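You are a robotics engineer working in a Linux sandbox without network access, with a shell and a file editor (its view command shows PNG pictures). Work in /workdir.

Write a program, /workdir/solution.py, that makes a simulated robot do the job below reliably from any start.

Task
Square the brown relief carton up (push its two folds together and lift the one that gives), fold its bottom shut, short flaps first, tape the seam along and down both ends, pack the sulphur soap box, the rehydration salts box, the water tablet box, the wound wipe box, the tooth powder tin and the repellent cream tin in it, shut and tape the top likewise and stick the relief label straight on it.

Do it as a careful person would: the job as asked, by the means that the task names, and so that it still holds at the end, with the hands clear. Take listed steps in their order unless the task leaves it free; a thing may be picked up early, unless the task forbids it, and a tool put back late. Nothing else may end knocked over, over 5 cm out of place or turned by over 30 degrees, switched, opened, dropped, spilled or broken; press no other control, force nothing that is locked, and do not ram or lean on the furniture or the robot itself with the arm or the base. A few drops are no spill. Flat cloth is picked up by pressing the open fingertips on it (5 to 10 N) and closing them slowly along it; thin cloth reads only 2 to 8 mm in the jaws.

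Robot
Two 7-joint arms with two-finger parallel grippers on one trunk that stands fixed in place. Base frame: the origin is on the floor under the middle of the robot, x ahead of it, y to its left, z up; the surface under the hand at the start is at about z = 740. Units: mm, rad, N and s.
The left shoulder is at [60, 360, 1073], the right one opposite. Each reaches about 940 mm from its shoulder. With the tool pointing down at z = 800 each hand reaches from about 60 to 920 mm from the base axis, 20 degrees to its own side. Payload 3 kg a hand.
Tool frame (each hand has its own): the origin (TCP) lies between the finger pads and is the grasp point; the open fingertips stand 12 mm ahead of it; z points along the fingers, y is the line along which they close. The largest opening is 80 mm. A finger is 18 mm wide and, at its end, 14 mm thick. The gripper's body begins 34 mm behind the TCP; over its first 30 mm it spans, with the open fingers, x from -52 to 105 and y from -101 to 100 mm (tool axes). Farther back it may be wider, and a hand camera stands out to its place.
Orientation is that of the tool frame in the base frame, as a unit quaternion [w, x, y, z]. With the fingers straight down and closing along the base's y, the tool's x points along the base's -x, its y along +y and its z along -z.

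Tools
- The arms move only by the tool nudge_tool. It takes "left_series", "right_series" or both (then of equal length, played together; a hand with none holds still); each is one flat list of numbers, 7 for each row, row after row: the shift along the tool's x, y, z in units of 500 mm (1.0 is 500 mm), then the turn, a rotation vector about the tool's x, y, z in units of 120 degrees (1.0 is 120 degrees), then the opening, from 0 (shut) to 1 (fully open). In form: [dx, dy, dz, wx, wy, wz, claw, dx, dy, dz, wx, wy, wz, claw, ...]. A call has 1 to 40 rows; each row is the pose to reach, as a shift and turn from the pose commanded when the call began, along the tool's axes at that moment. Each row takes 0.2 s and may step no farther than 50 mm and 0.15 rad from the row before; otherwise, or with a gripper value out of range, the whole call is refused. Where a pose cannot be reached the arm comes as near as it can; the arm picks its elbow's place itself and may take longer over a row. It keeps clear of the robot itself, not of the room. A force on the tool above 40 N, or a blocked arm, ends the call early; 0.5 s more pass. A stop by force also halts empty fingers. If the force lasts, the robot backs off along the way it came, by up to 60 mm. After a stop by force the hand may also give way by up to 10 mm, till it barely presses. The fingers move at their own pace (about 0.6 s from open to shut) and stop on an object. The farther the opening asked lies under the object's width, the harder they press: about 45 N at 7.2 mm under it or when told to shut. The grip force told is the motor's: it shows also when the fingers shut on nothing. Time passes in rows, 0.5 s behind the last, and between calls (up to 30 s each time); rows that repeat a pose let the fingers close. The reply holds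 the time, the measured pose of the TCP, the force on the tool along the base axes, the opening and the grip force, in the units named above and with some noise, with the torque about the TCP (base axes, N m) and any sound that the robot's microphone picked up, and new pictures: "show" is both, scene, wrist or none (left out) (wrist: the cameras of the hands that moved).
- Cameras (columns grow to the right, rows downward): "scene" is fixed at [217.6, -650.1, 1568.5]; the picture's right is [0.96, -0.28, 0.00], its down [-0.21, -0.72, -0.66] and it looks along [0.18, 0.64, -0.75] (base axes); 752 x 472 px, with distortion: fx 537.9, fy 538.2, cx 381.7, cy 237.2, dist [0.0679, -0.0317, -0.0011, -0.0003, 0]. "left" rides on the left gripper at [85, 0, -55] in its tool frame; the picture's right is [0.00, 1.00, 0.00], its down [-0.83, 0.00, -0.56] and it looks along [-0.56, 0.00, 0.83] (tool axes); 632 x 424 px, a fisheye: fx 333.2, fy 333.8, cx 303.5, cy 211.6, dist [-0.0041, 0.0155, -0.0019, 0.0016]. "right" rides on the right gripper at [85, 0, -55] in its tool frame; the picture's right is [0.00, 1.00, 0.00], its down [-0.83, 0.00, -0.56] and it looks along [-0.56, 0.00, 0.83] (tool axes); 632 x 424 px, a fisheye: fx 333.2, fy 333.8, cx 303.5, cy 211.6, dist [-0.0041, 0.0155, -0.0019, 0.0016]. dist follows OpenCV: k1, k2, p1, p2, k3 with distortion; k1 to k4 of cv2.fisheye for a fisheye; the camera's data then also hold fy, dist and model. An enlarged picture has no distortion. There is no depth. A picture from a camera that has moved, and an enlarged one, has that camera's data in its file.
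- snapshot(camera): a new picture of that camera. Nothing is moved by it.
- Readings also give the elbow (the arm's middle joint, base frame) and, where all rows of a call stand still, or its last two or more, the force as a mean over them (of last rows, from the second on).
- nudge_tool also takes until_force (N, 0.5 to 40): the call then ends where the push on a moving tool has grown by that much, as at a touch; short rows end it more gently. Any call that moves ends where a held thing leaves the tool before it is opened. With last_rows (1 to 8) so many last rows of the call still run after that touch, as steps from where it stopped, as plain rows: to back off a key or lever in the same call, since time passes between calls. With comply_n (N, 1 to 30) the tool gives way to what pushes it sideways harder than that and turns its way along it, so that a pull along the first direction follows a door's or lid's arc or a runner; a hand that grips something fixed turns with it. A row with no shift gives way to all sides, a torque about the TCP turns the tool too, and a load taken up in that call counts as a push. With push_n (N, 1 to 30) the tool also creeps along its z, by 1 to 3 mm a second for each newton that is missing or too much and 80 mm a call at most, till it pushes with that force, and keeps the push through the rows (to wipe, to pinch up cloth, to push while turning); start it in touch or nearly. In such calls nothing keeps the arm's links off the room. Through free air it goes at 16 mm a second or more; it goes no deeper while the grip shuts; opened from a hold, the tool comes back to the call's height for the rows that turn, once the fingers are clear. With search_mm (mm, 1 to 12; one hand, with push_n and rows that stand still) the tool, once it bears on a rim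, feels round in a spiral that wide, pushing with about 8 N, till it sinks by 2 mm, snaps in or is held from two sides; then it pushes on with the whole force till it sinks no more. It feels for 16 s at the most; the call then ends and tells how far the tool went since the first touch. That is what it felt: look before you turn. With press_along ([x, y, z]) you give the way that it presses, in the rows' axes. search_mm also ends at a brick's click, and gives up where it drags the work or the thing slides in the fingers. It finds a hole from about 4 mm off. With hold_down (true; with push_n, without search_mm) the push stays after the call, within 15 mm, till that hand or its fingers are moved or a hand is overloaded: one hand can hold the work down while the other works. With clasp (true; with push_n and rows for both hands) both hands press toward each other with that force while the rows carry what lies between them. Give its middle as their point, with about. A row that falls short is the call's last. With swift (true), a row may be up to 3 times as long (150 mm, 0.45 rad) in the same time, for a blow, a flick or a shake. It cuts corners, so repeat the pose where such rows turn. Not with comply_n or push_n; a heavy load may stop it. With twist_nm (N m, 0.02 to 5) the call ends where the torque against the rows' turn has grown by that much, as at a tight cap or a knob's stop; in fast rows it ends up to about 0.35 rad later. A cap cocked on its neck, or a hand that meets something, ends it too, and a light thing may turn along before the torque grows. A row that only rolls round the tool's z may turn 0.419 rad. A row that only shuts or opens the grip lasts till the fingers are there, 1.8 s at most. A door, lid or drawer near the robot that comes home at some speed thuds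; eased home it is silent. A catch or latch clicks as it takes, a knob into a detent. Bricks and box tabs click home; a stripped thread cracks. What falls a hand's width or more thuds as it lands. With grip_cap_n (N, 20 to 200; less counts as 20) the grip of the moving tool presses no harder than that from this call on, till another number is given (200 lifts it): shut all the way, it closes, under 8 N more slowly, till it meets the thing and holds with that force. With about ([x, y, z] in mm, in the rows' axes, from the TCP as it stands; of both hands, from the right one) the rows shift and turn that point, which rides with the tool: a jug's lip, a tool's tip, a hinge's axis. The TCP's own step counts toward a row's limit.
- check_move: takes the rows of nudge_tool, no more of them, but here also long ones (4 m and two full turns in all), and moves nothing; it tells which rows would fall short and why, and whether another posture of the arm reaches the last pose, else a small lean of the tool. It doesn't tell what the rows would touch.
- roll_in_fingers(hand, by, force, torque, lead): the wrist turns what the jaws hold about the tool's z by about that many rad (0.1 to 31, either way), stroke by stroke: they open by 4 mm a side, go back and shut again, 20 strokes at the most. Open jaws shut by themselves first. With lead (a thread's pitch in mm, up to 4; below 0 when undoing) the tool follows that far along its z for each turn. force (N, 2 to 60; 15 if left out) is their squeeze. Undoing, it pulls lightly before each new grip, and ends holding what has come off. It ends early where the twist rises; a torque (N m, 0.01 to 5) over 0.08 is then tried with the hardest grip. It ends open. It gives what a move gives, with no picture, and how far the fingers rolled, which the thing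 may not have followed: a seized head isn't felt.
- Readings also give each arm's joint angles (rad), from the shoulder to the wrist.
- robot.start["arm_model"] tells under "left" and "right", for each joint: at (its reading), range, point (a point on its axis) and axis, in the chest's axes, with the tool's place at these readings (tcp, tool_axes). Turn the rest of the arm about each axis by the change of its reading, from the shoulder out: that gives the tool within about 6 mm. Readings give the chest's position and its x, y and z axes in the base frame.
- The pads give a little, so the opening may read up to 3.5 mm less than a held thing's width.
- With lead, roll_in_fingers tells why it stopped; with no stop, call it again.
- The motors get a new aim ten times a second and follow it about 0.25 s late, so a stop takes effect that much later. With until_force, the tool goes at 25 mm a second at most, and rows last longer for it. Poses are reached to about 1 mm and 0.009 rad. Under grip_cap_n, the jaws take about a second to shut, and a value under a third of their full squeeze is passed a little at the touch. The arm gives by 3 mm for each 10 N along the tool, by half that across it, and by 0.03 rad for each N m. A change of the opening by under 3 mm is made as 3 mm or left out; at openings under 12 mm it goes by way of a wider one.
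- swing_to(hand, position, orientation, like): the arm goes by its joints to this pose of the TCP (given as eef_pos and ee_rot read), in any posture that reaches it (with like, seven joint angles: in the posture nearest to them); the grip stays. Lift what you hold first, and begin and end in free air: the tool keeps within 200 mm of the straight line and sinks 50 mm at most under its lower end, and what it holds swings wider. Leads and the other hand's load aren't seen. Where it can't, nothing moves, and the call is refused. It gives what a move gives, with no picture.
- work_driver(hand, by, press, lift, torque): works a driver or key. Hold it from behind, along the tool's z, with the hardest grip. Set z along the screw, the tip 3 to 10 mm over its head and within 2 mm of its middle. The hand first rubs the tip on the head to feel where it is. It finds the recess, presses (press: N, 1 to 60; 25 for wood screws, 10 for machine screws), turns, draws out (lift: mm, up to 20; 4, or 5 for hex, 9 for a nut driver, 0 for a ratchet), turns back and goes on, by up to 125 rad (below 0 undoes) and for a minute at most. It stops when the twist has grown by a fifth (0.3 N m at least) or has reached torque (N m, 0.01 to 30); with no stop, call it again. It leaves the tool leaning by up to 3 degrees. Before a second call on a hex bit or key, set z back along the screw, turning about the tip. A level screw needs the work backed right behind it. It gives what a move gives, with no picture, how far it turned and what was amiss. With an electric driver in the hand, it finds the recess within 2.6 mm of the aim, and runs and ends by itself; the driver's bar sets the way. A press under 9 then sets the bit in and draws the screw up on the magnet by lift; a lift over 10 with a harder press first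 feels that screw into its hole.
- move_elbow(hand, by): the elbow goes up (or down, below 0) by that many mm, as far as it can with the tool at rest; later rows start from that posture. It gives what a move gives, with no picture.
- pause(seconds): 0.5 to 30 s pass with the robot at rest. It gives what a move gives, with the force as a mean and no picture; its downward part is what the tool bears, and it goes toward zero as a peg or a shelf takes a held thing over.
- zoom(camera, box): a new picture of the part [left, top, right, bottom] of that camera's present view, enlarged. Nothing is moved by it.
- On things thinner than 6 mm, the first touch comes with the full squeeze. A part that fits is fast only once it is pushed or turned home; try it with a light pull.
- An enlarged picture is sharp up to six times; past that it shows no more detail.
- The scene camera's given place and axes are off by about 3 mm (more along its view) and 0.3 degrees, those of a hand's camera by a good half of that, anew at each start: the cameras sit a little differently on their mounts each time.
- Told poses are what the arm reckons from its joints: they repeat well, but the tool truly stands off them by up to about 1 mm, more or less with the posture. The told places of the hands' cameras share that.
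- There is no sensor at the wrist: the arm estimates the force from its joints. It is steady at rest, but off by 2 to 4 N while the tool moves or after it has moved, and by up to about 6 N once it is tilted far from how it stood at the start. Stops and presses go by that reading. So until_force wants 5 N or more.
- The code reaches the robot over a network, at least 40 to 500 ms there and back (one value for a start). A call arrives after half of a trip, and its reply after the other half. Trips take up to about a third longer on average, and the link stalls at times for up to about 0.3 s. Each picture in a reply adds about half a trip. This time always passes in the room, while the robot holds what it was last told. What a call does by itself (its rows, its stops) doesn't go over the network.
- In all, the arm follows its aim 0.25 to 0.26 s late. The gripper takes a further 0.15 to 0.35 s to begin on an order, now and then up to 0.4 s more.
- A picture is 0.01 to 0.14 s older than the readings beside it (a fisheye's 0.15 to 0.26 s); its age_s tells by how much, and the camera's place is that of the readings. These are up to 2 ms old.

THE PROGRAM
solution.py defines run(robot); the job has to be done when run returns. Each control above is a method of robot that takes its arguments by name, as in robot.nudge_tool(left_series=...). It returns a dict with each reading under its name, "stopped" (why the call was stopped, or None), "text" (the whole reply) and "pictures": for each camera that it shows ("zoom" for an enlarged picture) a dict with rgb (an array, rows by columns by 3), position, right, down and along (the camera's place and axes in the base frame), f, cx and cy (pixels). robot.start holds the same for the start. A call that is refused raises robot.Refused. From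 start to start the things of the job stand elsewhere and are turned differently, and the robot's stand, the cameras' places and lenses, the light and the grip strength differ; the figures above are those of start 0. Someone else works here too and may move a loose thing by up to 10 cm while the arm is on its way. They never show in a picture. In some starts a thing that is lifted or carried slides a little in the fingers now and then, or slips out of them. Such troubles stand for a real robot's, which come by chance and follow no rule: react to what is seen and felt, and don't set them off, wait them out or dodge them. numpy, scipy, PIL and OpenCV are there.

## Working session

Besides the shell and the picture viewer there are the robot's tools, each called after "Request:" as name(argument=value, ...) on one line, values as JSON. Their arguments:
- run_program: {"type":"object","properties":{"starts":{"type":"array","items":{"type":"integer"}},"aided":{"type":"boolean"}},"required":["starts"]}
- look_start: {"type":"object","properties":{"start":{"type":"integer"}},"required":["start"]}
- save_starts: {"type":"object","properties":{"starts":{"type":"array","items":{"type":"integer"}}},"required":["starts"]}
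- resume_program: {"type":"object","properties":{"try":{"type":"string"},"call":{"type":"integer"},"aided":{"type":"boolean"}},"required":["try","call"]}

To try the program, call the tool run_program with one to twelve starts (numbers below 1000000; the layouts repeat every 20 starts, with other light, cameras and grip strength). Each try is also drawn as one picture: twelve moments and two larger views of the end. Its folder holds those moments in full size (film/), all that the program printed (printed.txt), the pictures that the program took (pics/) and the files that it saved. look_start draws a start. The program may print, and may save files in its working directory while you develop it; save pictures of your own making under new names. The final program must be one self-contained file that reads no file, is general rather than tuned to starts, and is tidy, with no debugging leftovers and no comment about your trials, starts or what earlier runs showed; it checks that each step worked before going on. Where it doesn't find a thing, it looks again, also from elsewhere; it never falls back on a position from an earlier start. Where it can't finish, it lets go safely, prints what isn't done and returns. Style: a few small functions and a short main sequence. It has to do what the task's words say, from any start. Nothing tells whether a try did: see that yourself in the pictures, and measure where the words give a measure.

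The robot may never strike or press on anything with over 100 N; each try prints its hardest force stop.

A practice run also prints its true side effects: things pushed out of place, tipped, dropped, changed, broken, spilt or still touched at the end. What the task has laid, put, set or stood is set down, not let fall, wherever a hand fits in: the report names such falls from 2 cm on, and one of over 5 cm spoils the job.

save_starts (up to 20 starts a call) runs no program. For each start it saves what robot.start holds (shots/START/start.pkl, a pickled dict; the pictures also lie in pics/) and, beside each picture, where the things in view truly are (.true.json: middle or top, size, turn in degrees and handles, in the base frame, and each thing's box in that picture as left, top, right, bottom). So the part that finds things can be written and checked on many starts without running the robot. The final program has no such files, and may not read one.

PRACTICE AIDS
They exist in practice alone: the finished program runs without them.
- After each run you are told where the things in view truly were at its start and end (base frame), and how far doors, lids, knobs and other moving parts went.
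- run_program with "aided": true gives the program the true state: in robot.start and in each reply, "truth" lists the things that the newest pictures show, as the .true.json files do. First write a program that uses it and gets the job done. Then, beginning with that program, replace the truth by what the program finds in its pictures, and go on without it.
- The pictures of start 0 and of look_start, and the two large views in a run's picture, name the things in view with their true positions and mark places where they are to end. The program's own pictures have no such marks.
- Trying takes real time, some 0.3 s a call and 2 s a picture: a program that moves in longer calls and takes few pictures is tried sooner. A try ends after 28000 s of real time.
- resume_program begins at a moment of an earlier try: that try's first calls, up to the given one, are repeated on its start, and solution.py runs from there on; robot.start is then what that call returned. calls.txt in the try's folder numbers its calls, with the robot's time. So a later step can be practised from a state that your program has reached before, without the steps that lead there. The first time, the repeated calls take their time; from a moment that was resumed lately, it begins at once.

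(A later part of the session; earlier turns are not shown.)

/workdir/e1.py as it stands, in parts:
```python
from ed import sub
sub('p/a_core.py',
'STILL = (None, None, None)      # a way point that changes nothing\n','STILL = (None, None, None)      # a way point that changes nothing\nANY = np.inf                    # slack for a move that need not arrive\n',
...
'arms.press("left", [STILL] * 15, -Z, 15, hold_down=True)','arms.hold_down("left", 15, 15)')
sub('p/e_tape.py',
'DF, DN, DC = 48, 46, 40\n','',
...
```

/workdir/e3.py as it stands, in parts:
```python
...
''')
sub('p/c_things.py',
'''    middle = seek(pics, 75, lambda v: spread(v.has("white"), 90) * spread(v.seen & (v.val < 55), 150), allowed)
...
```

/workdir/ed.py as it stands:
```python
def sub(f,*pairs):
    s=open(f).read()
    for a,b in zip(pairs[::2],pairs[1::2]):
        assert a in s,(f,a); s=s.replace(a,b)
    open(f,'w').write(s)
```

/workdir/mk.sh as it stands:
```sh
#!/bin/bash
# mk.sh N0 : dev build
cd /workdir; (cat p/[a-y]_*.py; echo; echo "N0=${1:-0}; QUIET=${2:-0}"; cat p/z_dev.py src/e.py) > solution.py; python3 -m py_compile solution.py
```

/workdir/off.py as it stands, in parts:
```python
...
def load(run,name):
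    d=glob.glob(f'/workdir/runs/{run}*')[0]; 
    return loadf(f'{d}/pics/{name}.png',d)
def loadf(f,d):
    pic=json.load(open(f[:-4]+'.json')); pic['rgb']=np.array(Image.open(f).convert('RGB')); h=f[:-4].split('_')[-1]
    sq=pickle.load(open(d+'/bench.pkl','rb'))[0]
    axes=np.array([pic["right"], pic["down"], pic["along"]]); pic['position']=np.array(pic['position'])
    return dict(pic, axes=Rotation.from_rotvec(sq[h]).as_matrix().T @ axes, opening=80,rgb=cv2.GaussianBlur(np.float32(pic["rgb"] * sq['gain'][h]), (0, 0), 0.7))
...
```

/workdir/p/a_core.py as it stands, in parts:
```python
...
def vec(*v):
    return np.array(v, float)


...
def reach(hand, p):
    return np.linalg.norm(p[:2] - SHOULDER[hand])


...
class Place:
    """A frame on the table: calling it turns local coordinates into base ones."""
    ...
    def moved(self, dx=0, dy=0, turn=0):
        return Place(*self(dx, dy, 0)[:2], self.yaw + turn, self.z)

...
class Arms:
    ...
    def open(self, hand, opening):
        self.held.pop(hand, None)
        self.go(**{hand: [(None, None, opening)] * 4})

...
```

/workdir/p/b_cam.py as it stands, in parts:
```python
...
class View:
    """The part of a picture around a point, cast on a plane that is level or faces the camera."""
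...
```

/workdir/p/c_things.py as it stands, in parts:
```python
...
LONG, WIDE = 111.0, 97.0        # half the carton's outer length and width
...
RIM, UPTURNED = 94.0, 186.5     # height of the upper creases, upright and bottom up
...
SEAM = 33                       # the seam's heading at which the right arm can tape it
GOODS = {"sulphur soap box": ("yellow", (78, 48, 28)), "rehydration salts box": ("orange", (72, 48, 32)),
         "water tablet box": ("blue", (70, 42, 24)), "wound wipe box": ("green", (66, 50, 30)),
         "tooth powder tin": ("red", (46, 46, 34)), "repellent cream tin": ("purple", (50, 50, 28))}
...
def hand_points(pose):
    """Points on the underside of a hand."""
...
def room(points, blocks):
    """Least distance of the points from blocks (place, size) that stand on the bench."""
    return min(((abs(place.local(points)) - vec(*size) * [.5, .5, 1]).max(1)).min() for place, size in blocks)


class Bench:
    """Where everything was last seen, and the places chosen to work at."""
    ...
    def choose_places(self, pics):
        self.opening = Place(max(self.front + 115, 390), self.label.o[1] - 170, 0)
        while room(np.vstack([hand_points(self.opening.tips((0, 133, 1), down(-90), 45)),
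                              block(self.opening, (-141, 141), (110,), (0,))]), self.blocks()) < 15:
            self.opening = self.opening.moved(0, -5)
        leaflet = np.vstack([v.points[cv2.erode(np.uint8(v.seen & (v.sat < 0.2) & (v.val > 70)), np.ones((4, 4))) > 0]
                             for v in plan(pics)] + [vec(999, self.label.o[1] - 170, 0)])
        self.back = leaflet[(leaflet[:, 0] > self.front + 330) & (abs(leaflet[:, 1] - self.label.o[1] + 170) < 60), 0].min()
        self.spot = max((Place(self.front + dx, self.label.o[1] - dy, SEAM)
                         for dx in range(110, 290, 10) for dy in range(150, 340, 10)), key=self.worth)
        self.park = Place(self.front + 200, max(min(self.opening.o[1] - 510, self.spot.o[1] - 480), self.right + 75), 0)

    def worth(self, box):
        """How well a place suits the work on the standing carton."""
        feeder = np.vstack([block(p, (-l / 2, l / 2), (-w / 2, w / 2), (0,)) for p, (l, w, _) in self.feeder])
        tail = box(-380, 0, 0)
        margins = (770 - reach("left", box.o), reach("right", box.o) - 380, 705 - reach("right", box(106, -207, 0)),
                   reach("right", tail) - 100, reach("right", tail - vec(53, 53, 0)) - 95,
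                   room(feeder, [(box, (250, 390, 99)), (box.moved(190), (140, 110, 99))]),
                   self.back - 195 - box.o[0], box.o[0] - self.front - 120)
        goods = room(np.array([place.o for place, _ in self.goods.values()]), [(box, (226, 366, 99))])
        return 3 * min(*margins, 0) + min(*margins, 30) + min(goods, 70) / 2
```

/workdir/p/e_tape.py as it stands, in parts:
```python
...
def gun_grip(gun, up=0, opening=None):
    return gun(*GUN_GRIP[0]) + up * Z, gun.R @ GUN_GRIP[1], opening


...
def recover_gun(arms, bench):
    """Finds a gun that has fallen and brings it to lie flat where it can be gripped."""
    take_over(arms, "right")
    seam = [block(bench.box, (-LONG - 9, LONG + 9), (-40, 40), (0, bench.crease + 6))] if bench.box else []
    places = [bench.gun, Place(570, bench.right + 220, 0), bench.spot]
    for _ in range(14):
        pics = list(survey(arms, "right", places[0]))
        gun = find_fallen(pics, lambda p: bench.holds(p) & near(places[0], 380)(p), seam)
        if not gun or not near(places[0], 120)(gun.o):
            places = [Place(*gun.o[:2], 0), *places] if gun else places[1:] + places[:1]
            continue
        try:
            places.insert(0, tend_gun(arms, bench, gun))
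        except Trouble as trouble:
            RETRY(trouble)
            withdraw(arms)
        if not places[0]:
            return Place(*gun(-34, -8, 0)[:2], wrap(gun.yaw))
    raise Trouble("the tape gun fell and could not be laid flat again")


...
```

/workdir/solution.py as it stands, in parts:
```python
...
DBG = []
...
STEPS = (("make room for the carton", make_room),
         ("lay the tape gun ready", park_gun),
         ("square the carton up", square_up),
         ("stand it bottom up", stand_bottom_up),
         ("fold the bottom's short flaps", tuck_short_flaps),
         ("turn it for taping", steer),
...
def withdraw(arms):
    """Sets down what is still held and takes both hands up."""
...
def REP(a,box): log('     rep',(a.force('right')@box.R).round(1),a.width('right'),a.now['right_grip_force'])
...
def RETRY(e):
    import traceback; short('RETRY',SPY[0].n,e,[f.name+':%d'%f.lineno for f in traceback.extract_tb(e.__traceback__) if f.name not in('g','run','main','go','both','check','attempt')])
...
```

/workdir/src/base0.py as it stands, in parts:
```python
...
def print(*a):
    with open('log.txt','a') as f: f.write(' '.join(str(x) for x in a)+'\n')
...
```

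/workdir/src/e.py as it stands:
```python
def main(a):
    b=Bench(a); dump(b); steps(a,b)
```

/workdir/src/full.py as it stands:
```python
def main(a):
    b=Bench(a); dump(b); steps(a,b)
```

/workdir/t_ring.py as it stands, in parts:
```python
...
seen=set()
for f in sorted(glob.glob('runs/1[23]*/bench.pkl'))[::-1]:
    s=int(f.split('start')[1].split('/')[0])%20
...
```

View /workdir/v/m.png

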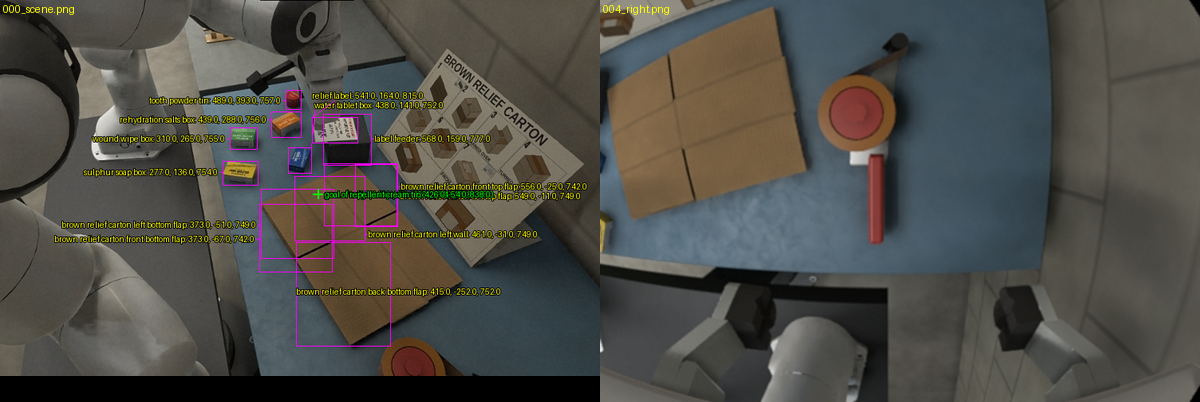

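```bash
cd /workdir; python3 - <<'E'
from ed import sub
sub('p/c_things.py',
'for dy in range(150, 340, 10)','for dy in range(150, 380, 10)',
'''                   reach("right", tail) - 100, reach("right", tail - vec(53, 53, 0)) - 95,
''','''                   reach("right", tail) - 100, reach("right", tail - vec(53, 53, 0)) - 95, tail[0] - 90,
''',
'''self.back - 195 - box.o[0], box.o[0] - self.front - 120)''','''self.back - 195 - box.o[0], box.o[0] - self.front - 120, box.o[1] - self.right - 555)''')
E
cat > t_spot2.py <<'E'
from off import *
seen={}
for f in sorted(glob.glob('runs/1[23]*/bench.pkl')):
    s=int(f.split('start')[1].split('/')[0])
    sq,pl,goods,e=pickle.load(open(f,'rb'))
    b=Bench.__new__(Bench); b.front,b.right,b.left,b.back=e; b.label=Place(*pl['label']); b.gun=Place(*pl['gun'])
    b.feeder=[(b.label.moved(28), (120, 118, 76)), (b.label, (110, 91, 76))]
    b.goods={k:(Place(*v),GOODS[k][1]) for k,v in goods.items()}
    box=max([Place(b.front + dx, b.label.o[1] - dy, SEAM) for dx in range(110, 290, 10) for dy in range(150, 380, 10)],key=b.worth)
    g=room(hand_points(gun_grip(b.gun,0,60)),[(box,(2*LONG,2*WIDE,RIM+3))])
    seen.setdefault(s%20,[]).append(f"{np.round(pl['spot'][:2]).astype(int).tolist()}>{box.o[:2].round().astype(int).tolist()} w{b.worth(box):.0f} g{g:.0f}".replace(', ',','))
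for s in sorted(seen): print(s,*seen[s][-3:],sep=' | ')
E
python3 t_spot2.py
```

```text
0 | [480,-136]>[480,-196] w42 g42 | [490,-167]>[480,-197] w46 g39 | [350,-52]>[470,-202] w39 g29
1 | [464,-270]>[464,-250] w62 g87 | [460,-252]>[460,-252] w62 g84
2 | [502,-254]>[502,-254] w11 g120 | [502,-254]>[502,-254] w11 g119
3 | [470,-214]>[460,-234] w50 g39 | [470,-215]>[460,-235] w50 g39
4 | [510,-199]>[490,-229] w65 g23 | [500,-207]>[500,-207] w65 g41
5 | [582,-159]>[522,-189] w65 g95 | [532,-159]>[522,-189] w65 g95
6 | [460,-273]>[460,-273] w52 g132 | [460,-273]>[460,-273] w52 g131
7 | [470,-213]>[460,-243] w50 g35 | [470,-206]>[460,-236] w50 g40
8 | [440,-294]>[440,-294] w41 g111 | [440,-294]>[440,-294] w41 g110
9 | [500,-233]>[490,-243] w53 g67 | [490,-244]>[490,-244] w53 g66
10 | [462,-258]>[462,-258] w64 g160 | [468,-258]>[468,-258] w64 g155
11 | [450,-253]>[450,-253] w57 g57
12 | [470,-262]>[460,-262] w65 g76 | [456,-262]>[456,-262] w63 g80
13 | [500,-229]>[470,-249] w65 g41 | [490,-220]>[470,-250] w65 g41
14 | [510,-119]>[530,-179] w65 g112 | [550,-147]>[530,-177] w65 g118 | [530,-159]>[530,-179] w65 g114
15 | [470,-268]>[470,-268] w15 g205 | [466,-271]>[466,-271] w15 g204
16 | [522,-215]>[522,-215] w65 g60
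17 | [450,-283]>[450,-283] w53 g72 | [450,-283]>[450,-283] w53 g72
18 | [550,-214]>[550,-214] w43 g238 | [550,-223]>[550,-223] w44 g229
19 | [550,-217]>[550,-217] w17 g135 | [550,-218]>[550,-218] w18 g134
```

```bash
cd /workdir; cat > t_wall.py <<'E'
from off import *
ims=[]
for r in ('136_start40','136_start43','136_start54','136_start33'):
    d=glob.glob(f'runs/{r}')[0]; e=pickle.load(open(d+'/bench.pkl','rb'))[3]
    pic=loadf(d+'/pics/004_right.png',d)
    v=View(pic,vec(150,e[1],0),450,300,level=True)
    im=np.uint8(np.clip(1.8*cv2.cvtColor(cv2.merge([v.hue,v.sat,v.val]),cv2.COLOR_HSV2BGR),0,255))
    print(v.axes)
    for k in range(-3,2): im[150+int(k*100/3),:20]=(0,0,255) if k else (0,255,0)
    ims.append(im)
cv2.imwrite('v/m.png',np.hstack(ims))
E
python3 t_wall.py
```

```text
[[1. 0. 0.]
 [0. 1. 0.]]
[[1. 0. 0.]
 [0. 1. 0.]]
[[1. 0. 0.]
 [0. 1. 0.]]
[[1. 0. 0.]
 [0. 1. 0.]]
```

View /workdir/v/m.png

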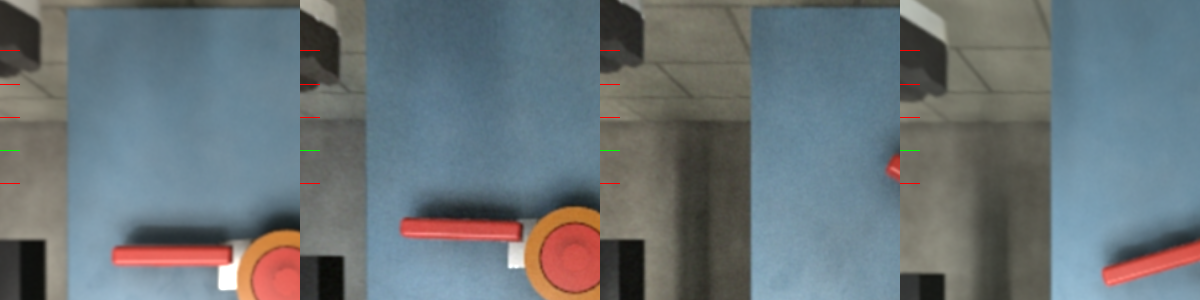

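```bash
cd /workdir; python3 - <<'E'
from ed import sub
sub('p/c_things.py',
'''                   self.back - 195''','''                   room(hand_points(gun_grip(self.gun, 0, 60)), [(box, (2 * LONG, 2 * WIDE, RIM))]),
                   self.back - 195''')
E
python3 t_spot2.py | cut -c1-110; cp src/full.py src/e.py; ./mk.sh 0 0; for s in 21 37 38 33; do echo "## $s"; grep -E "^>|TEXT.*(thud|crack|leant)|left the" runs/136_start$s/short.txt | cut -c1-60 | tr '\n' ';' | sed 's/> //g' | cut -c1-1500; echo; done
```

```text
0 | [480,-136]>[480,-196] w42 g42 | [490,-167]>[480,-197] w46 g39 | [350,-52]>[470,-202] w39 g29
1 | [464,-270]>[464,-250] w62 g87 | [460,-252]>[460,-252] w62 g84
2 | [502,-254]>[502,-254] w11 g120 | [502,-254]>[502,-254] w11 g119
3 | [470,-214]>[460,-234] w50 g39 | [470,-215]>[460,-235] w50 g39
4 | [510,-199]>[500,-209] w65 g39 | [500,-207]>[500,-207] w65 g41
5 | [582,-159]>[522,-189] w65 g95 | [532,-159]>[522,-189] w65 g95
6 | [460,-273]>[460,-273] w52 g132 | [460,-273]>[460,-273] w52 g131
7 | [470,-213]>[460,-243] w50 g35 | [470,-206]>[460,-236] w50 g40
8 | [440,-294]>[440,-294] w41 g111 | [440,-294]>[440,-294] w41 g110
9 | [500,-233]>[490,-243] w53 g67 | [490,-244]>[490,-244] w53 g66
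10 | [462,-258]>[462,-258] w64 g160 | [468,-258]>[468,-258] w64 g155
11 | [450,-253]>[450,-253] w57 g57
12 | [470,-262]>[460,-262] w65 g76 | [456,-262]>[456,-262] w63 g80
13 | [500,-229]>[470,-249] w65 g41 | [490,-220]>[470,-250] w65 g41
14 | [510,-119]>[530,-179] w65 g112 | [550,-147]>[530,-177] w65 g118 | [530,-159]>[530,-179] w65 g114
15 | [470,-268]>[470,-268] w15 g205 | [466,-271]>[466,-271] w15 g204
16 | [522,-215]>[522,-215] w65 g60
17 | [450,-283]>[450,-283] w53 g72 | [450,-283]>[450,-283] w53 g72
18 | [550,-214]>[550,-214] w43 g238 | [550,-223]>[550,-223] w44 g229
19 | [550,-217]>[550,-217] w17 g135 | [550,-218]>[550,-218] w18 g134
## 21
>make room for the carton @8;>lay the tape gun ready @8;take_gun @12;>square the carton up @32;>stand it bottom up @56;>fold the bottom's short flaps @68;>turn it for taping @73;>fold the bottom's long flaps @81;>tape the bottom @87;take_gun @99;stroke @111;>lay the tape gun aside @139;>turn the carton upright @143;>turn it for packing @156;>open its top @164;>pack the goods @170;grab @170 rehydration salts box;stow @180 rehydration salts box left;grab @187 sulphur soap box;stow @197 sulphur soap box right;grab @204 water tablet box;stow @214 water tablet box left;grab @221 wound wipe box;stow @228 wound wipe box left;grab @235 tooth powder tin;stow @245 tooth powder tin right;grab @252 repellent cream tin;stow @262 repellent cream tin left;>fold the top @271;>tape the top @287;take_gun @299;stroke @311;>put the tape gun back @339;>turn the carton for labelling @343;>stick the label on @352;take_label @352;lay_label @364;

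## 37
>make room for the carton @8;>lay the tape gun ready @8;take_gun @12;>square the carton up @32;>stand it bottom up @56;>fold the bottom's short flaps @68;>turn it for taping @76;>fold the bottom's long flaps @84;>tape the bottom @90;take_gun @102;stroke @114;>lay the tape gun aside @142;>turn the carton upright @146;>turn it for packing @159;>open its top @167;>pack the goods @173;grab @173 water tablet box;stow @183 water tablet box left;grab @190 rehydration salts box;stow @197 rehydration salts box left;grab @204 wound wipe box;stow @211 wound wipe box left;grab @218 sulphur soap box;set_aside @228 sulphur soap box right;grab @234 sulphur soap box;stow @241 sulphur soap box right;grab @248 tooth powder tin;stow @255 tooth powder tin right;grab @262 repellent cream tin;stow @272 repellent cream tin left;>fold the top @281;>tape the top @300;take_gun @312;stroke @324;326[868]S r[486,-675,986] F[3,4,-2] w0.0 q[-0.6,0.1,-0.1,2.2;   326 TEXT ['stopped (right hand): the held thing left the ;recover_gun @327;turn_gun @354;turn_gun @379;take_gun @444;stroke @456;   478 TEXT ['heard: thud'];>put the tape gun back @484;take_gun @488;>turn the carton for labelling @508;>stick the label on @520;take_label @520;lay_label @532;

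## 38
>make room for the carton @8;>lay the tape gun ready @8;take_gun @12;>square the carton up @32;>stand it bottom up @53;>fold the bottom's short flaps @65;>turn it for taping @70;>fold the bottom's long flaps @78;>tape the bottom @84;take_gun @96;stroke @108;110[316]S r[658,-606,989] F[3,1,0] w0.0 q[-0.3,0.3,-0.1,1.8,;   110 TEXT ['heard: thud', 'stopped (right hand): the held ;recover_gun @111;take_gun @151;stroke @163;>lay the tape gun aside @191;>turn the carton upright @195;>turn it for packing @208;>open its top @216;>pack the goods @222;grab @222 water tablet box;stow @232 water tablet box left;grab @239 rehydration salts box;stow @246 rehydration salts box left;grab @253 sulphur soap box;stow @260 sulphur soap box left;grab @267 wound wipe box;set_aside @274 wound wipe box left;grab @280 wound wipe box;stow @287 wound wipe box left;grab @294 tooth powder tin;stow @301 tooth powder tin left;grab @308 repellent cream tin;set_aside @315 repellent cream tin left;grab @321 repellent cream tin;stow @328 repellent cream tin left;>fold the top @343;>tape the top @359;take_gun @371;stroke @383;>put the tape gun back @414;>turn the carton for labelling @418;>stick the label on @424;take_label @424;lay_label @436;

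## 33
>make room for the carton @8;>lay the tape gun ready @8;take_gun @12;>square the carton up @32;>stand it bottom up @53;>fold the bottom's short flaps @65;>turn it for taping @70;>fold the bottom's long flaps @78;>tape the bottom @84;take_gun @96;stroke @108;>lay the tape gun aside @136;>turn the carton upright @140;>turn it for packing @153;>open its top @161;>pack the goods @167;grab @167 rehydration salts box;stow @177 rehydration salts box left;grab @184 sulphur soap box;stow @191 sulphur soap box left;grab @198 water tablet box;stow @205 water tablet box left;grab @212 wound wipe box;set_aside @219 wound wipe box left;grab @225 wound wipe box;stow @232 wound wipe box left;grab @239 tooth powder tin;stow @246 tooth powder tin left;grab @253 repellent cream tin;stow @260 repellent cream tin left;>fold the top @269;>tape the top @285;take_gun @297;stroke @309;   331 TEXT ['heard: thud'];>put the tape gun back @337;take_gun @341;>turn the carton for labelling @361;>stick the label on @370;take_label @370;lay_label @382;
```

```bash
cd /workdir; sed -n '/^309\[/,/^362\[/p' runs/136_start33/log.txt | sed -E 's/ q\[[^]]*\]//g; s/in row.*changed by as much.*/T/' | grep -v rep | cut -c1-170 | sed -n '22,50p'; echo; sed -n '/^474\[/,/^489\[/p' runs/136_start37/log.txt | sed -E 's/ q\[[^]]*\]//g; s/in row.*changed by as much.*/T/' | grep -v rep | cut -c1-170
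```

```text
   323 TEXT ['heard: rip']
324[837] r[254,-368,907] F[-10,-4,-1] w23.0 
   324 TEXT ['heard: rip']
325[838] r[266,-360,922] F[-9,-4,-6] w23.0 
326[839] r[278,-352,936] F[-6,-3,-6] w23.0 
327[841] r[289,-345,946] F[-8,-3,-5] w23.0 
328[842] r[298,-339,954] F[-8,-4,-6] w23.0 
   328 TEXT ['heard: snap']
329[844] r[326,-322,1050] F[-4,0,-5] w21.8 
330[846] l[419,-17,964] F[-3,2,1] 
331[848] r[509,-513,1014] F[-1,0,10] w26.6 
   331 TEXT ['heard: thud']
332[853] r[487,-517,816] F[-3,-1,0] w21.8 
333[855] r[487,-516,772] F[-3,1,1] w21.8 
334[858] r[487,-516,772] F[-1,0,0] 
335[859] r[489,-516,919] F[0,0,-2] 
336[863] l[603,-10,1070] F[-2,-1,-2] r[355,-434,1076] F[0,-1,-1] 
337[864] l[602,-10,1071] F[-2,-1,-2] r[355,-434,1075] F[-1,-1,-1] 
  fit@337 carton (486,-223,34.2) [1, 91, 97, 93, 91] 0.97 | C[433,-143,787] y34 t90 I[486,-223,748] ftf 90 ktf 90 ltf 90 lw 90 rtf 90 rw 90
  tails,centre [32, 19, 1.9, -0.4]
  tape [1. 1. 1.]
>> put the tape gun back @337
338[865] r[355,-434,1075] F[-1,-1,-1] 
339[868]S r[508,-500,1059] F[-1,0,0] 
340[869] r[508,-501,1057] F[-1,-1,1] 
341[870] r[508,-501,1057] F[0,0,0] 
  fit@341 gun (626,-536,-16.6)  0.96 | [624,-538,769] y-16 t0
> take_gun @341
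342[871] r[508,-501,1057] F[0,0,0] 

474[1207] r[257,-413,946] F[-7,-4,-3] w23.3 
475[1208] r[265,-407,954] F[-7,-5,-1] w23.3 
   475 TEXT ['heard: snap']
476[1211] r[292,-387,1050] F[-1,-1,-4] w22.1 
477[1213] l[368,-76,964] F[1,0,1] 
478[1215] r[488,-566,1013] F[-2,0,7] w26.8 
   478 TEXT ['heard: thud']
479[1219] r[383,-619,815] F[-2,-2,0] w21.8 
480[1222] r[384,-620,773] F[1,-1,-6] w21.8 T
481[1224] r[383,-619,773] F[0,0,-2] 
482[1226] r[383,-619,919] F[-1,0,-1] 
483[1231] l[550,-60,1075] F[0,1,1] r[330,-497,1075] F[-1,1,0] 
484[1232] l[550,-59,1076] F[0,1,0] r[330,-497,1075] F[-1,1,0] 
  fit@484 carton (447,-281,39.1) [2, 92, 91, 93, 91] 0.97 | C[389,-203,787] y38 t90 I[449,-279,748] ftf 90 ktf 90 ltf 90 lw 92 rtf 90 rw 92
  tails,centre [90, 90, 1.9, 1.1]
  tape [1. 1. 1.]
>> put the tape gun back @484
485[1234] r[330,-497,1075] F[-1,1,0] 
486[1238]S r[423,-594,1060] F[-1,0,1] 
487[1238] r[422,-594,1059] F[-1,-1,1] 
488[1239] r[422,-594,1059] F[-1,0,1] 
  fit@488 gun (519,-594,2.3)  0.96 | [518,-596,769] y2 t0
> take_gun @488
489[1240] r[422,-594,1059] F[-1,-1,1] 
```

```bash
cd /workdir; python3 - <<'E'
from ed import sub
sub('p/e_tape.py','''        except Trouble as trouble:
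            RETRY(trouble)
            withdraw(arms)''','''        except Trouble as trouble:
            print("Trying again:", trouble)
            RETRY(trouble)
            withdraw(arms)''')
s=open('p/a_core.py').read()
if not s.startswith('"""'):
    open('p/a_core.py','w').write('''"""Sets up the relief carton, packs it, tapes it shut and labels it.

Things are found by their colours in the hand cameras' pictures, and placed by fitting their outlines.
Lengths are in mm and angles in degrees; heights count from the bench. STEPS, at the end, is the job.
"""
'''+s)
E
cat > final.sh <<'E'
#!/bin/bash
# final.sh : the self-contained program, without the dev hooks
cd /workdir; cat p/[a-y]_*.py | grep -vE '^\s*(DBG|short\(|REP\(|RETRY\()' > solution.py; python3 -m py_compile solution.py; cp solution.py final_last.py
grep -nE 'DBG|short\(|REP\(|RETRY|truth|open\(.*\.(txt|pkl|json)' solution.py; wc -l solution.py
E
chmod +x final.sh; ./final.sh; python3 -m pyflakes solution.py 2>&1 | head; awk 'length>120{print FILENAME":"FNR": "length}' p/[a-y]_*.py
```

```text
1527 solution.py
python3.13: No module named pyflakes
p/a_core.py:255: 123
p/c_things.py:116: 128
p/c_things.py:160: 121
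p/c_things.py:210: 122
p/c_things.py:295: 124
p/d_carton.py:80: 124
p/d_carton.py:193: 124
p/e_tape.py:64: 121
p/e_tape.py:219: 129
p/e_tape.py:238: 121
p/f_pack.py:31: 125
p/g_label.py:36: 130
p/g_label.py:61: 126
```

Request:
run_program(starts=[100,102,103,104,105,106,107,108,111,113,114,119])

```text
start 100: the program ran to its end; ended at 1091 s after 449 calls; force stops 0; side effects: none; picture: runs/137_start100/film.png
truly, at the start (base frame, mm): brown relief carton middle [465.0, -46.0, 742.0], turned -77.0 degrees; sulphur soap box middle [276.0, 136.0, 754.0], turned 154.0 degrees; brown relief carton inside top [426.0, -54.0, 838.0], turned -77.0 degrees; rehydration salts box middle [439.0, 288.0, 756.0], turned -159.0 degrees; water tablet box middle [438.0, 141.0, 752.0], turned 58.0 degrees; wound wipe box middle [310.0, 265.0, 755.0], turned 160.0 degrees; tooth powder tin middle [489.0, 393.0, 757.0], turned 120.0 degrees; repellent cream tin middle [588.0, 338.0, 754.0], turned -146.0 degrees; relief label middle [541.0, 165.0, 815.0], turned -101.0 degrees; label feeder middle [568.0, 159.0, 777.0], turned -101.0 degrees; carton leaflet middle [780.0, -57.0, 873.0], turned -84.0 degrees; brown relief carton left top flap middle [549.0, -11.0, 749.0], turned to 0.0 degrees (shut 90.0, open 0.0); brown relief carton back top flap middle [598.0, -210.0, 752.0], turned to 0.0 degrees (shut 90.0, open 0.0); brown relief carton front top flap middle [556.0, -25.0, 742.0], turned to 0.0 degrees (shut 90.0, open 0.0); brown relief carton left wall middle [461.0, -31.0, 749.0], turned to 2.0 degrees (shut 90.0, open 0.0); brown relief carton back wall middle [507.0, -231.0, 752.0], turned to 178.0 degrees (shut 90.0, open 0.0)
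truly, at the end (base frame, mm): brown relief carton middle [530.0, -108.0, 787.0], turned -23.0 degrees; relief label middle [510.0, -156.0, 835.0], turned -113.0 degrees; brown relief carton back top flap middle [470.0, -240.0, 833.0], turned to 89.9 degrees (shut 90.0, open 0.0); brown relief carton left top flap middle [432.0, -172.0, 829.0], turned to 89.9 degrees (shut 90.0, open 0.0); brown relief carton front top flap middle [511.0, -152.0, 833.0], turned to 90.2 degrees (shut 90.0, open 0.0); brown relief carton right top flap middle [550.0, -221.0, 829.0], turned to 89.9 degrees (shut 90.0, open 0.0)
truly, parts that move: brown relief carton left top flap turns from 90 (shut) to 0 (open) degrees: 0 at the start, 0 to 103.5 on the way, 89.9 at the end; brown relief carton back top flap turns from 90 (shut) to 0 (open) degrees: 0 at the start, -98.1 to 90.2 on the way, 89.9 at the end; brown relief carton front top flap turns from 90 (shut) to 0 (open) degrees: 0 at the start, -99.5 to 90.7 on the way, 90.2 at the end; brown relief carton left wall turns from 90 (shut) to 0 (open) degrees: 2 at the start, 2 to 135 on the way, 90.8 at the end; brown relief carton back wall turns from 90 (shut) to 0 (open) degrees: 178 at the start, 45 to 178 on the way, 89.2 at the end; brown relief carton left bottom flap turns from 90 (shut) to 0 (open) degrees: 0 at the start, 0 to 147.2 on the way, 89.8 at the end; brown relief carton back bottom flap turns from 90 (shut) to 0 (open) degrees: 0 at the start, 0 to 90.3 on the way, 90 at the end; brown relief carton right bottom flap turns from 90 (shut) to 0 (open) degrees: -0 at the start, -0 to 146 on the way, 89.8 at the end
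Trying again: the carton did not stay square

start 102: the program ran to its end; ended at 996 s after 423 calls; force stops 0; side effects: none; picture: runs/137_start102/film.png
truly, at the start (base frame, mm): brown relief carton middle [474.0, -235.0, 742.0], turned -77.0 degrees; sulphur soap box middle [457.0, 142.0, 754.0], turned 134.0 degrees; brown relief carton inside top [435.0, -243.0, 838.0], turned -77.0 degrees; rehydration salts box middle [481.0, 11.0, 756.0], turned -164.0 degrees; water tablet box middle [581.0, 120.0, 752.0], turned 178.0 degrees; wound wipe box middle [442.0, -72.0, 755.0], turned -174.0 degrees; tooth powder tin middle [666.0, 91.0, 757.0], turned -93.0 degrees; repellent cream tin middle [728.0, 169.0, 754.0], turned -162.0 degrees; relief label middle [655.0, -25.0, 815.0], turned -92.0 degrees; brown relief carton back wall middle [516.0, -420.0, 752.0], turned to 178.0 degrees (shut 90.0, open 0.0); brown relief carton back top flap middle [607.0, -399.0, 752.0], turned to 0.0 degrees (shut 90.0, open 0.0); brown relief carton right wall middle [519.0, -435.0, 745.0], turned to 2.0 degrees (shut 90.0, open 0.0); brown relief carton right top flap middle [607.0, -415.0, 745.0], turned to -0.0 degrees (shut 90.0, open 0.0); brown relief carton left wall middle [471.0, -220.0, 749.0], turned to 2.0 degrees (shut 90.0, open 0.0); brown relief carton back bottom flap middle [424.0, -440.0, 752.0], turned to 0.0 degrees (shut 90.0, open 0.0); brown relief carton left top flap middle [558.0, -200.0, 749.0], turned to 0.0 degrees (shut 90.0, open 0.0)
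truly, at the end (base frame, mm): brown relief carton middle [524.0, -162.0, 787.0], turned -23.0 degrees; relief label middle [510.0, -209.0, 835.0], turned -113.0 degrees; brown relief carton back top flap middle [464.0, -294.0, 833.0], turned to 89.9 degrees (shut 90.0, open 0.0); brown relief carton left top flap middle [426.0, -226.0, 829.0], turned to 89.9 degrees (shut 90.0, open 0.0); brown relief carton front top flap middle [506.0, -206.0, 833.0], turned to 90.2 degrees (shut 90.0, open 0.0); brown relief carton right top flap middle [544.0, -274.0, 829.0], turned to 89.9 degrees (shut 90.0, open 0.0)
truly, parts that move: brown relief carton back wall turns from 90 (shut) to 0 (open) degrees: 178 at the start, 45 to 178 on the way, 88.8 at the end; brown relief carton back top flap turns from 90 (shut) to 0 (open) degrees: 0 at the start, -99 to 90.3 on the way, 89.9 at the end; brown relief carton right wall turns from 90 (shut) to 0 (open) degrees: 2 at the start, 2 to 135 on the way, 91.2 at the end; brown relief carton right top flap turns from 90 (shut) to 0 (open) degrees: -0 at the start, -0 to 99.5 on the way, 89.9 at the end; brown relief carton left wall turns from 90 (shut) to 0 (open) degrees: 2 at the start, 2 to 135 on the way, 91.2 at the end; brown relief carton back bottom flap turns from 90 (shut) to 0 (open) degrees: 0 at the start, 0 to 90.3 on the way, 90 at the end; brown relief carton left top flap turns from 90 (shut) to 0 (open) degrees: 0 at the start, 0 to 101.8 on the way, 89.9 at the end; brown relief carton right bottom flap turns from 90 (shut) to 0 (open) degrees: -0 at the start, -0 to 146.2 on the way, 89.8 at the end

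start 103: the program ran to its end; ended at 1024 s after 390 calls; force stops 0; side effects: none; picture: runs/137_start103/film.png
truly, at the start (base frame, mm): brown relief carton middle [403.0, -85.0, 742.0], turned -90.0 degrees; sulphur soap box middle [290.0, 134.0, 754.0], turned 53.0 degrees; brown relief carton inside top [363.0, -85.0, 838.0], turned -90.0 degrees; rehydration salts box middle [424.0, 316.0, 756.0], turned 82.0 degrees; water tablet box middle [286.0, 251.0, 752.0], turned -121.0 degrees; wound wipe box middle [397.0, 193.0, 755.0], turned 33.0 degrees; tooth powder tin middle [543.0, 265.0, 757.0], turned -21.0 degrees; repellent cream tin middle [629.0, 251.0, 754.0], turned -128.0 degrees; relief label middle [516.0, 116.0, 815.0], turned -90.0 degrees; carton leaflet middle [757.0, -180.0, 873.0], turned -90.0 degrees; brown relief carton left top flap middle [493.0, -70.0, 749.0], turned to 0.0 degrees (shut 90.0, open 0.0); brown relief carton front top flap middle [497.0, -85.0, 742.0], turned to 0.0 degrees (shut 90.0, open 0.0); brown relief carton back top flap middle [497.0, -275.0, 752.0], turned to 0.0 degrees (shut 90.0, open 0.0); brown relief carton left wall middle [403.0, -70.0, 749.0], turned to 2.0 degrees (shut 90.0, open 0.0); label feeder middle [544.0, 116.0, 777.0], turned -90.0 degrees; brown relief carton back wall middle [403.0, -275.0, 752.0], turned to 178.0 degrees (shut 90.0, open 0.0)
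truly, at the end (base frame, mm): brown relief carton middle [499.0, -161.0, 787.0], turned -24.0 degrees; relief label middle [483.0, -209.0, 835.0], turned -115.0 degrees; brown relief carton back top flap middle [438.0, -293.0, 833.0], turned to 89.9 degrees (shut 90.0, open 0.0); brown relief carton left top flap middle [401.0, -223.0, 829.0], turned to 89.9 degrees (shut 90.0, open 0.0); brown relief carton front top flap middle [480.0, -205.0, 833.0], turned to 90.1 degrees (shut 90.0, open 0.0); brown relief carton right top flap middle [517.0, -275.0, 829.0], turned to 89.9 degrees (shut 90.0, open 0.0)
truly, parts that move: brown relief carton left top flap turns from 90 (shut) to 0 (open) degrees: 0 at the start, 0 to 101.5 on the way, 89.9 at the end; brown relief carton front top flap turns from 90 (shut) to 0 (open) degrees: 0 at the start, -99.1 to 90.7 on the way, 90.1 at the end; brown relief carton back top flap turns from 90 (shut) to 0 (open) degrees: 0 at the start, -99.8 to 90.2 on the way, 89.9 at the end; brown relief carton left wall turns from 90 (shut) to 0 (open) degrees: 2 at the start, 2 to 133.7 on the way, 90.3 at the end; brown relief carton back wall turns from 90 (shut) to 0 (open) degrees: 178 at the start, 46.3 to 178 on the way, 89.7 at the end; brown relief carton back bottom flap turns from 90 (shut) to 0 (open) degrees: 0 at the start, 0 to 90.3 on the way, 90 at the end; brown relief carton right wall turns from 90 (shut) to 0 (open) degrees: 2 at the start, 2 to 91.5 on the way, 90.3 at the end; brown relief carton right top flap turns from 90 (shut) to 0 (open) degrees: -0 at the start, -0 to 100.4 on the way, 89.9 at the end

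start 104: the program ran to its end; ended at 1014 s after 368 calls; force stops 0; side effects: none; picture: runs/137_start104/film.png
truly, at the start (base frame, mm): brown relief carton middle [419.0, -103.0, 742.0], turned -78.0 degrees; sulphur soap box middle [507.0, 180.0, 754.0], turned 135.0 degrees; brown relief carton inside top [380.0, -111.0, 838.0], turned -78.0 degrees; rehydration salts box middle [381.0, 215.0, 756.0], turned 175.0 degrees; water tablet box middle [542.0, 299.0, 752.0], turned 54.0 degrees; wound wipe box middle [458.0, 77.0, 755.0], turned 129.0 degrees; tooth powder tin middle [673.0, 246.0, 757.0], turned -121.0 degrees; repellent cream tin middle [759.0, 245.0, 754.0], turned -87.0 degrees; relief label middle [639.0, 121.0, 815.0], turned -83.0 degrees; brown relief carton left top flap middle [504.0, -70.0, 749.0], turned to 0.0 degrees (shut 90.0, open 0.0); brown relief carton back top flap middle [549.0, -270.0, 752.0], turned to 0.0 degrees (shut 90.0, open 0.0); brown relief carton front top flap middle [510.0, -84.0, 742.0], turned to 0.0 degrees (shut 90.0, open 0.0); brown relief carton left wall middle [416.0, -89.0, 749.0], turned to 2.0 degrees (shut 90.0, open 0.0); brown relief carton back wall middle [457.0, -289.0, 752.0], turned to 178.0 degrees (shut 90.0, open 0.0); brown relief carton left bottom flap middle [327.0, -107.0, 749.0], turned to 0.0 degrees (shut 90.0, open 0.0); brown relief carton back bottom flap middle [365.0, -308.0, 752.0], turned to 0.0 degrees (shut 90.0, open 0.0)
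truly, at the end (base frame, mm): brown relief carton middle [527.0, -111.0, 787.0], turned -23.0 degrees; relief label middle [510.0, -160.0, 835.0], turned -114.0 degrees; brown relief carton back top flap middle [469.0, -245.0, 833.0], turned to 89.9 degrees (shut 90.0, open 0.0); brown relief carton left top flap middle [430.0, -175.0, 829.0], turned to 89.9 degrees (shut 90.0, open 0.0); brown relief carton front top flap middle [508.0, -156.0, 833.0], turned to 90.1 degrees (shut 90.0, open 0.0); brown relief carton right top flap middle [547.0, -225.0, 829.0], turned to 89.9 degrees (shut 90.0, open 0.0)
truly, parts that move: brown relief carton left top flap turns from 90 (shut) to 0 (open) degrees: 0 at the start, 0 to 100.4 on the way, 89.9 at the end; brown relief carton back top flap turns from 90 (shut) to 0 (open) degrees: 0 at the start, -99.6 to 90.2 on the way, 89.9 at the end; brown relief carton front top flap turns from 90 (shut) to 0 (open) degrees: 0 at the start, -98.8 to 90.7 on the way, 90.1 at the end; brown relief carton left wall turns from 90 (shut) to 0 (open) degrees: 2 at the start, 2 to 135 on the way, 90.2 at the end; brown relief carton back wall turns from 90 (shut) to 0 (open) degrees: 178 at the start, 45 to 178 on the way, 89.8 at the end; brown relief carton left bottom flap turns from 90 (shut) to 0 (open) degrees: 0 at the start, 0 to 146.3 on the way, 89.8 at the end; brown relief carton back bottom flap turns from 90 (shut) to 0 (open) degrees: 0 at the start, 0 to 90.2 on the way, 90 at the end; brown relief carton right bottom flap turns from 90 (shut) to 0 (open) degrees: -0 at the start, -0 to 145.7 on the way, 89.8 at the end

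start 105: the program ran to its end; ended at 1107 s after 449 calls; force stops 0; side effects: none; picture: runs/137_start105/film.png
truly, at the start (base frame, mm): brown relief carton middle [608.0, -55.0, 742.0], turned -125.0 degrees; sulphur soap box middle [443.0, 136.0, 754.0], turned -124.0 degrees; brown relief carton inside top [575.0, -33.0, 838.0], turned -125.0 degrees; rehydration salts box middle [575.0, 217.0, 756.0], turned 3.0 degrees; water tablet box middle [455.0, 316.0, 752.0], turned -93.0 degrees; wound wipe box middle [586.0, 325.0, 755.0], turned 127.0 degrees; tooth powder tin middle [568.0, 133.0, 757.0], turned -81.0 degrees; repellent cream tin middle [714.0, 349.0, 754.0], turned 38.0 degrees; relief label middle [682.0, 170.0, 815.0], turned -87.0 degrees; brown relief carton left top flap middle [690.0, -94.0, 749.0], turned to 0.0 degrees (shut 90.0, open 0.0); brown relief carton front top flap middle [685.0, -108.0, 742.0], turned to 0.0 degrees (shut 90.0, open 0.0); brown relief carton back top flap middle [577.0, -265.0, 752.0], turned to 0.0 degrees (shut 90.0, open 0.0); brown relief carton left wall middle [616.0, -43.0, 749.0], turned to 2.0 degrees (shut 90.0, open 0.0); brown relief carton back wall middle [500.0, -211.0, 752.0], turned to 178.0 degrees (shut 90.0, open 0.0); brown relief carton right top flap middle [565.0, -275.0, 745.0], turned to -0.0 degrees (shut 90.0, open 0.0); brown relief carton right wall middle [491.0, -224.0, 745.0], turned to 2.0 degrees (shut 90.0, open 0.0)
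truly, at the end (base frame, mm): brown relief carton middle [544.0, -97.0, 787.0], turned -23.0 degrees; relief label middle [534.0, -148.0, 835.0], turned -114.0 degrees; brown relief carton left top flap middle [448.0, -161.0, 829.0], turned to 89.9 degrees (shut 90.0, open 0.0); brown relief carton back top flap middle [488.0, -231.0, 833.0], turned to 89.9 degrees (shut 90.0, open 0.0); brown relief carton front top flap middle [525.0, -141.0, 833.0], turned to 90.2 degrees (shut 90.0, open 0.0); brown relief carton right top flap middle [565.0, -212.0, 829.0], turned to 89.9 degrees (shut 90.0, open 0.0)
truly, parts that move: brown relief carton left top flap turns from 90 (shut) to 0 (open) degrees: 0 at the start, 0 to 101.5 on the way, 89.9 at the end; brown relief carton front top flap turns from 90 (shut) to 0 (open) degrees: 0 at the start, -99.1 to 90.8 on the way, 90.2 at the end; brown relief carton back top flap turns from 90 (shut) to 0 (open) degrees: 0 at the start, -98.8 to 90.3 on the way, 89.9 at the end; brown relief carton left wall turns from 90 (shut) to 0 (open) degrees: 2 at the start, 2 to 133.6 on the way, 89.6 at the end; brown relief carton back wall turns from 90 (shut) to 0 (open) degrees: 178 at the start, 46.4 to 178 on the way, 90.4 at the end; brown relief carton right top flap turns from 90 (shut) to 0 (open) degrees: -0 at the start, -0 to 99.2 on the way, 89.9 at the end; brown relief carton right wall turns from 90 (shut) to 0 (open) degrees: 2 at the start, 2 to 133.6 on the way, 89.6 at the end; brown relief carton left bottom flap turns from 90 (shut) to 0 (open) degrees: 0 at the start, 0 to 146.5 on the way, 89.8 at the end

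start 106: the program ran to its end; ended at 984 s after 404 calls; force stops 0; side effects: none; picture: runs/137_start106/film.png
truly, at the start (base frame, mm): brown relief carton middle [471.0, -220.0, 742.0], turned -70.0 degrees; sulphur soap box middle [389.0, 59.0, 754.0], turned 168.0 degrees; brown relief carton inside top [434.0, -234.0, 838.0], turned -70.0 degrees; rehydration salts box middle [509.0, 73.0, 756.0], turned 154.0 degrees; water tablet box middle [388.0, 179.0, 752.0], turned -61.0 degrees; wound wipe box middle [517.0, -34.0, 755.0], turned 74.0 degrees; tooth powder tin middle [718.0, 177.0, 757.0], turned 107.0 degrees; repellent cream tin middle [639.0, 122.0, 754.0], turned -61.0 degrees; relief label middle [639.0, 7.0, 815.0], turned -103.0 degrees; brown relief carton left wall middle [466.0, -206.0, 749.0], turned to 2.0 degrees (shut 90.0, open 0.0); brown relief carton left bottom flap middle [381.0, -236.0, 749.0], turned to 0.0 degrees (shut 90.0, open 0.0); label feeder middle [666.0, 1.0, 777.0], turned -103.0 degrees; brown relief carton left top flap middle [551.0, -176.0, 749.0], turned to 0.0 degrees (shut 90.0, open 0.0); brown relief carton front bottom flap middle [383.0, -252.0, 742.0], turned to 0.0 degrees (shut 90.0, open 0.0); brown relief carton front top flap middle [559.0, -188.0, 742.0], turned to 0.0 degrees (shut 90.0, open 0.0); brown relief carton back wall middle [535.0, -399.0, 752.0], turned to 178.0 degrees (shut 90.0, open 0.0)
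truly, at the end (base frame, mm): brown relief carton middle [485.0, -172.0, 787.0], turned -24.0 degrees; relief label middle [464.0, -217.0, 835.0], turned -114.0 degrees; brown relief carton back top flap middle [424.0, -304.0, 833.0], turned to 90.0 degrees (shut 90.0, open 0.0); brown relief carton left top flap middle [387.0, -234.0, 829.0], turned to 89.9 degrees (shut 90.0, open 0.0); brown relief carton front top flap middle [466.0, -215.0, 833.0], turned to 90.2 degrees (shut 90.0, open 0.0); brown relief carton right top flap middle [503.0, -285.0, 829.0], turned to 89.9 degrees (shut 90.0, open 0.0)
truly, parts that move: brown relief carton left wall turns from 90 (shut) to 0 (open) degrees: 2 at the start, 2 to 135 on the way, 90.5 at the end; brown relief carton left bottom flap turns from 90 (shut) to 0 (open) degrees: 0 at the start, 0 to 146.6 on the way, 89.8 at the end; brown relief carton left top flap turns from 90 (shut) to 0 (open) degrees: 0 at the start, 0 to 103.6 on the way, 89.9 at the end; brown relief carton front bottom flap turns from 90 (shut) to 0 (open) degrees: 0 at the start, -0.1 to 90.3 on the way, 90 at the end; brown relief carton front top flap turns from 90 (shut) to 0 (open) degrees: 0 at the start, -100.4 to 90.7 on the way, 90.2 at the end; brown relief carton back wall turns from 90 (shut) to 0 (open) degrees: 178 at the start, 45 to 178 on the way, 89.5 at the end; brown relief carton back bottom flap turns from 90 (shut) to 0 (open) degrees: 0 at the start, 0 to 90.3 on the way, 90 at the end; brown relief carton back top flap turns from 90 (shut) to 0 (open) degrees: 0 at the start, -98.3 to 90.3 on the way, 90 at the end

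start 107: the program ran to its end; ended at 1331 s after 586 calls; force stops 7, the hardest at 48 N; side effects: none; picture: runs/137_start107/film.png
truly, at the start (base frame, mm): brown relief carton middle [403.0, -85.0, 742.0], turned -90.0 degrees; sulphur soap box middle [428.0, 329.0, 754.0], turned 153.0 degrees; brown relief carton inside top [363.0, -85.0, 838.0], turned -90.0 degrees; rehydration salts box middle [383.0, 220.0, 756.0], turned -88.0 degrees; water tablet box middle [270.0, 140.0, 752.0], turned -107.0 degrees; wound wipe box middle [401.0, 85.0, 755.0], turned -57.0 degrees; tooth powder tin middle [337.0, 305.0, 757.0], turned 45.0 degrees; repellent cream tin middle [646.0, 223.0, 754.0], turned 97.0 degrees; relief label middle [516.0, 116.0, 815.0], turned -90.0 degrees; label feeder middle [544.0, 116.0, 777.0], turned -90.0 degrees; carton leaflet middle [757.0, -180.0, 873.0], turned -90.0 degrees; brown relief carton back top flap middle [497.0, -275.0, 752.0], turned to 0.0 degrees (shut 90.0, open 0.0); brown relief carton left top flap middle [493.0, -70.0, 749.0], turned to 0.0 degrees (shut 90.0, open 0.0); brown relief carton front top flap middle [497.0, -85.0, 742.0], turned to 0.0 degrees (shut 90.0, open 0.0); brown relief carton right top flap middle [493.0, -290.0, 745.0], turned to -0.0 degrees (shut 90.0, open 0.0); brown relief carton left wall middle [403.0, -70.0, 749.0], turned to 2.0 degrees (shut 90.0, open 0.0)
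truly, at the end (base frame, mm): brown relief carton middle [396.0, -176.0, 787.0], turned 33.0 degrees; wound wipe box middle [463.0, -194.0, 762.0], turned 34.0 degrees; relief label middle [516.0, 116.0, 815.0], turned -90.0 degrees; brown relief carton front top flap middle [416.0, -206.0, 865.0], turned to 49.1 degrees (shut 90.0, open 0.0); brown relief carton back top flap middle [484.0, -306.0, 865.0], turned to 49.2 degrees (shut 90.0, open 0.0); brown relief carton left top flap middle [397.0, -291.0, 831.0], turned to 88.0 degrees (shut 90.0, open 0.0); brown relief carton right top flap middle [504.0, -222.0, 831.0], turned to 88.0 degrees (shut 90.0, open 0.0); brown relief carton left wall middle [357.0, -318.0, 787.0], turned to 89.4 degrees (shut 90.0, open 0.0); red tape gun middle [354.0, -797.0, 769.0], turned 13.0 degrees; brown relief carton back wall middle [505.0, -337.0, 787.0], turned to 90.6 degrees (shut 90.0, open 0.0); brown relief carton right bottom flap middle [504.0, -222.0, 745.0], turned to 89.8 degrees (shut 90.0, open 0.0)
truly, parts that move: brown relief carton back top flap turns from 90 (shut) to 0 (open) degrees: 0 at the start, -99.4 to 90.2 on the way, 49.2 at the end; brown relief carton left top flap turns from 90 (shut) to 0 (open) degrees: 0 at the start, 0 to 104.4 on the way, 88 at the end; brown relief carton front top flap turns from 90 (shut) to 0 (open) degrees: 0 at the start, -99.7 to 90.8 on the way, 49.1 at the end; brown relief carton right top flap turns from 90 (shut) to 0 (open) degrees: -0 at the start, -0 to 105 on the way, 88 at the end; brown relief carton left wall turns from 90 (shut) to 0 (open) degrees: 2 at the start, 2 to 135 on the way, 89.4 at the end; brown relief carton back wall turns from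 90 (shut) to 0 (open) degrees: 178 at the start, 45 to 178 on the way, 90.6 at the end; brown relief carton right wall turns from 90 (shut) to 0 (open) degrees: 2 at the start, 2 to 135 on the way, 89.4 at the end; brown relief carton right bottom flap turns from 90 (shut) to 0 (open) degrees: -0 at the start, -0 to 145.6 on the way, 89.8 at the end
Trying again: the tape does not lie as it should
Trying again: stopped (right hand): the force on the tool passed its limit at 40 N (the readings are from after the stop); the commanded pose is now the measured one
Trying again: stopped (right hand): the force on the tool passed its limit at 40 N (the readings are from after the stop); the commanded pose is now the measured one
Trying again: stopped (right hand): the force on the tool passed its limit at 40 N (the readings are from after the stop); the commanded pose is now the measured one
Trying again: stopped (right hand): the force on the tool passed its limit at 40 N (the readings are from after the stop); the commanded pose is now the measured one
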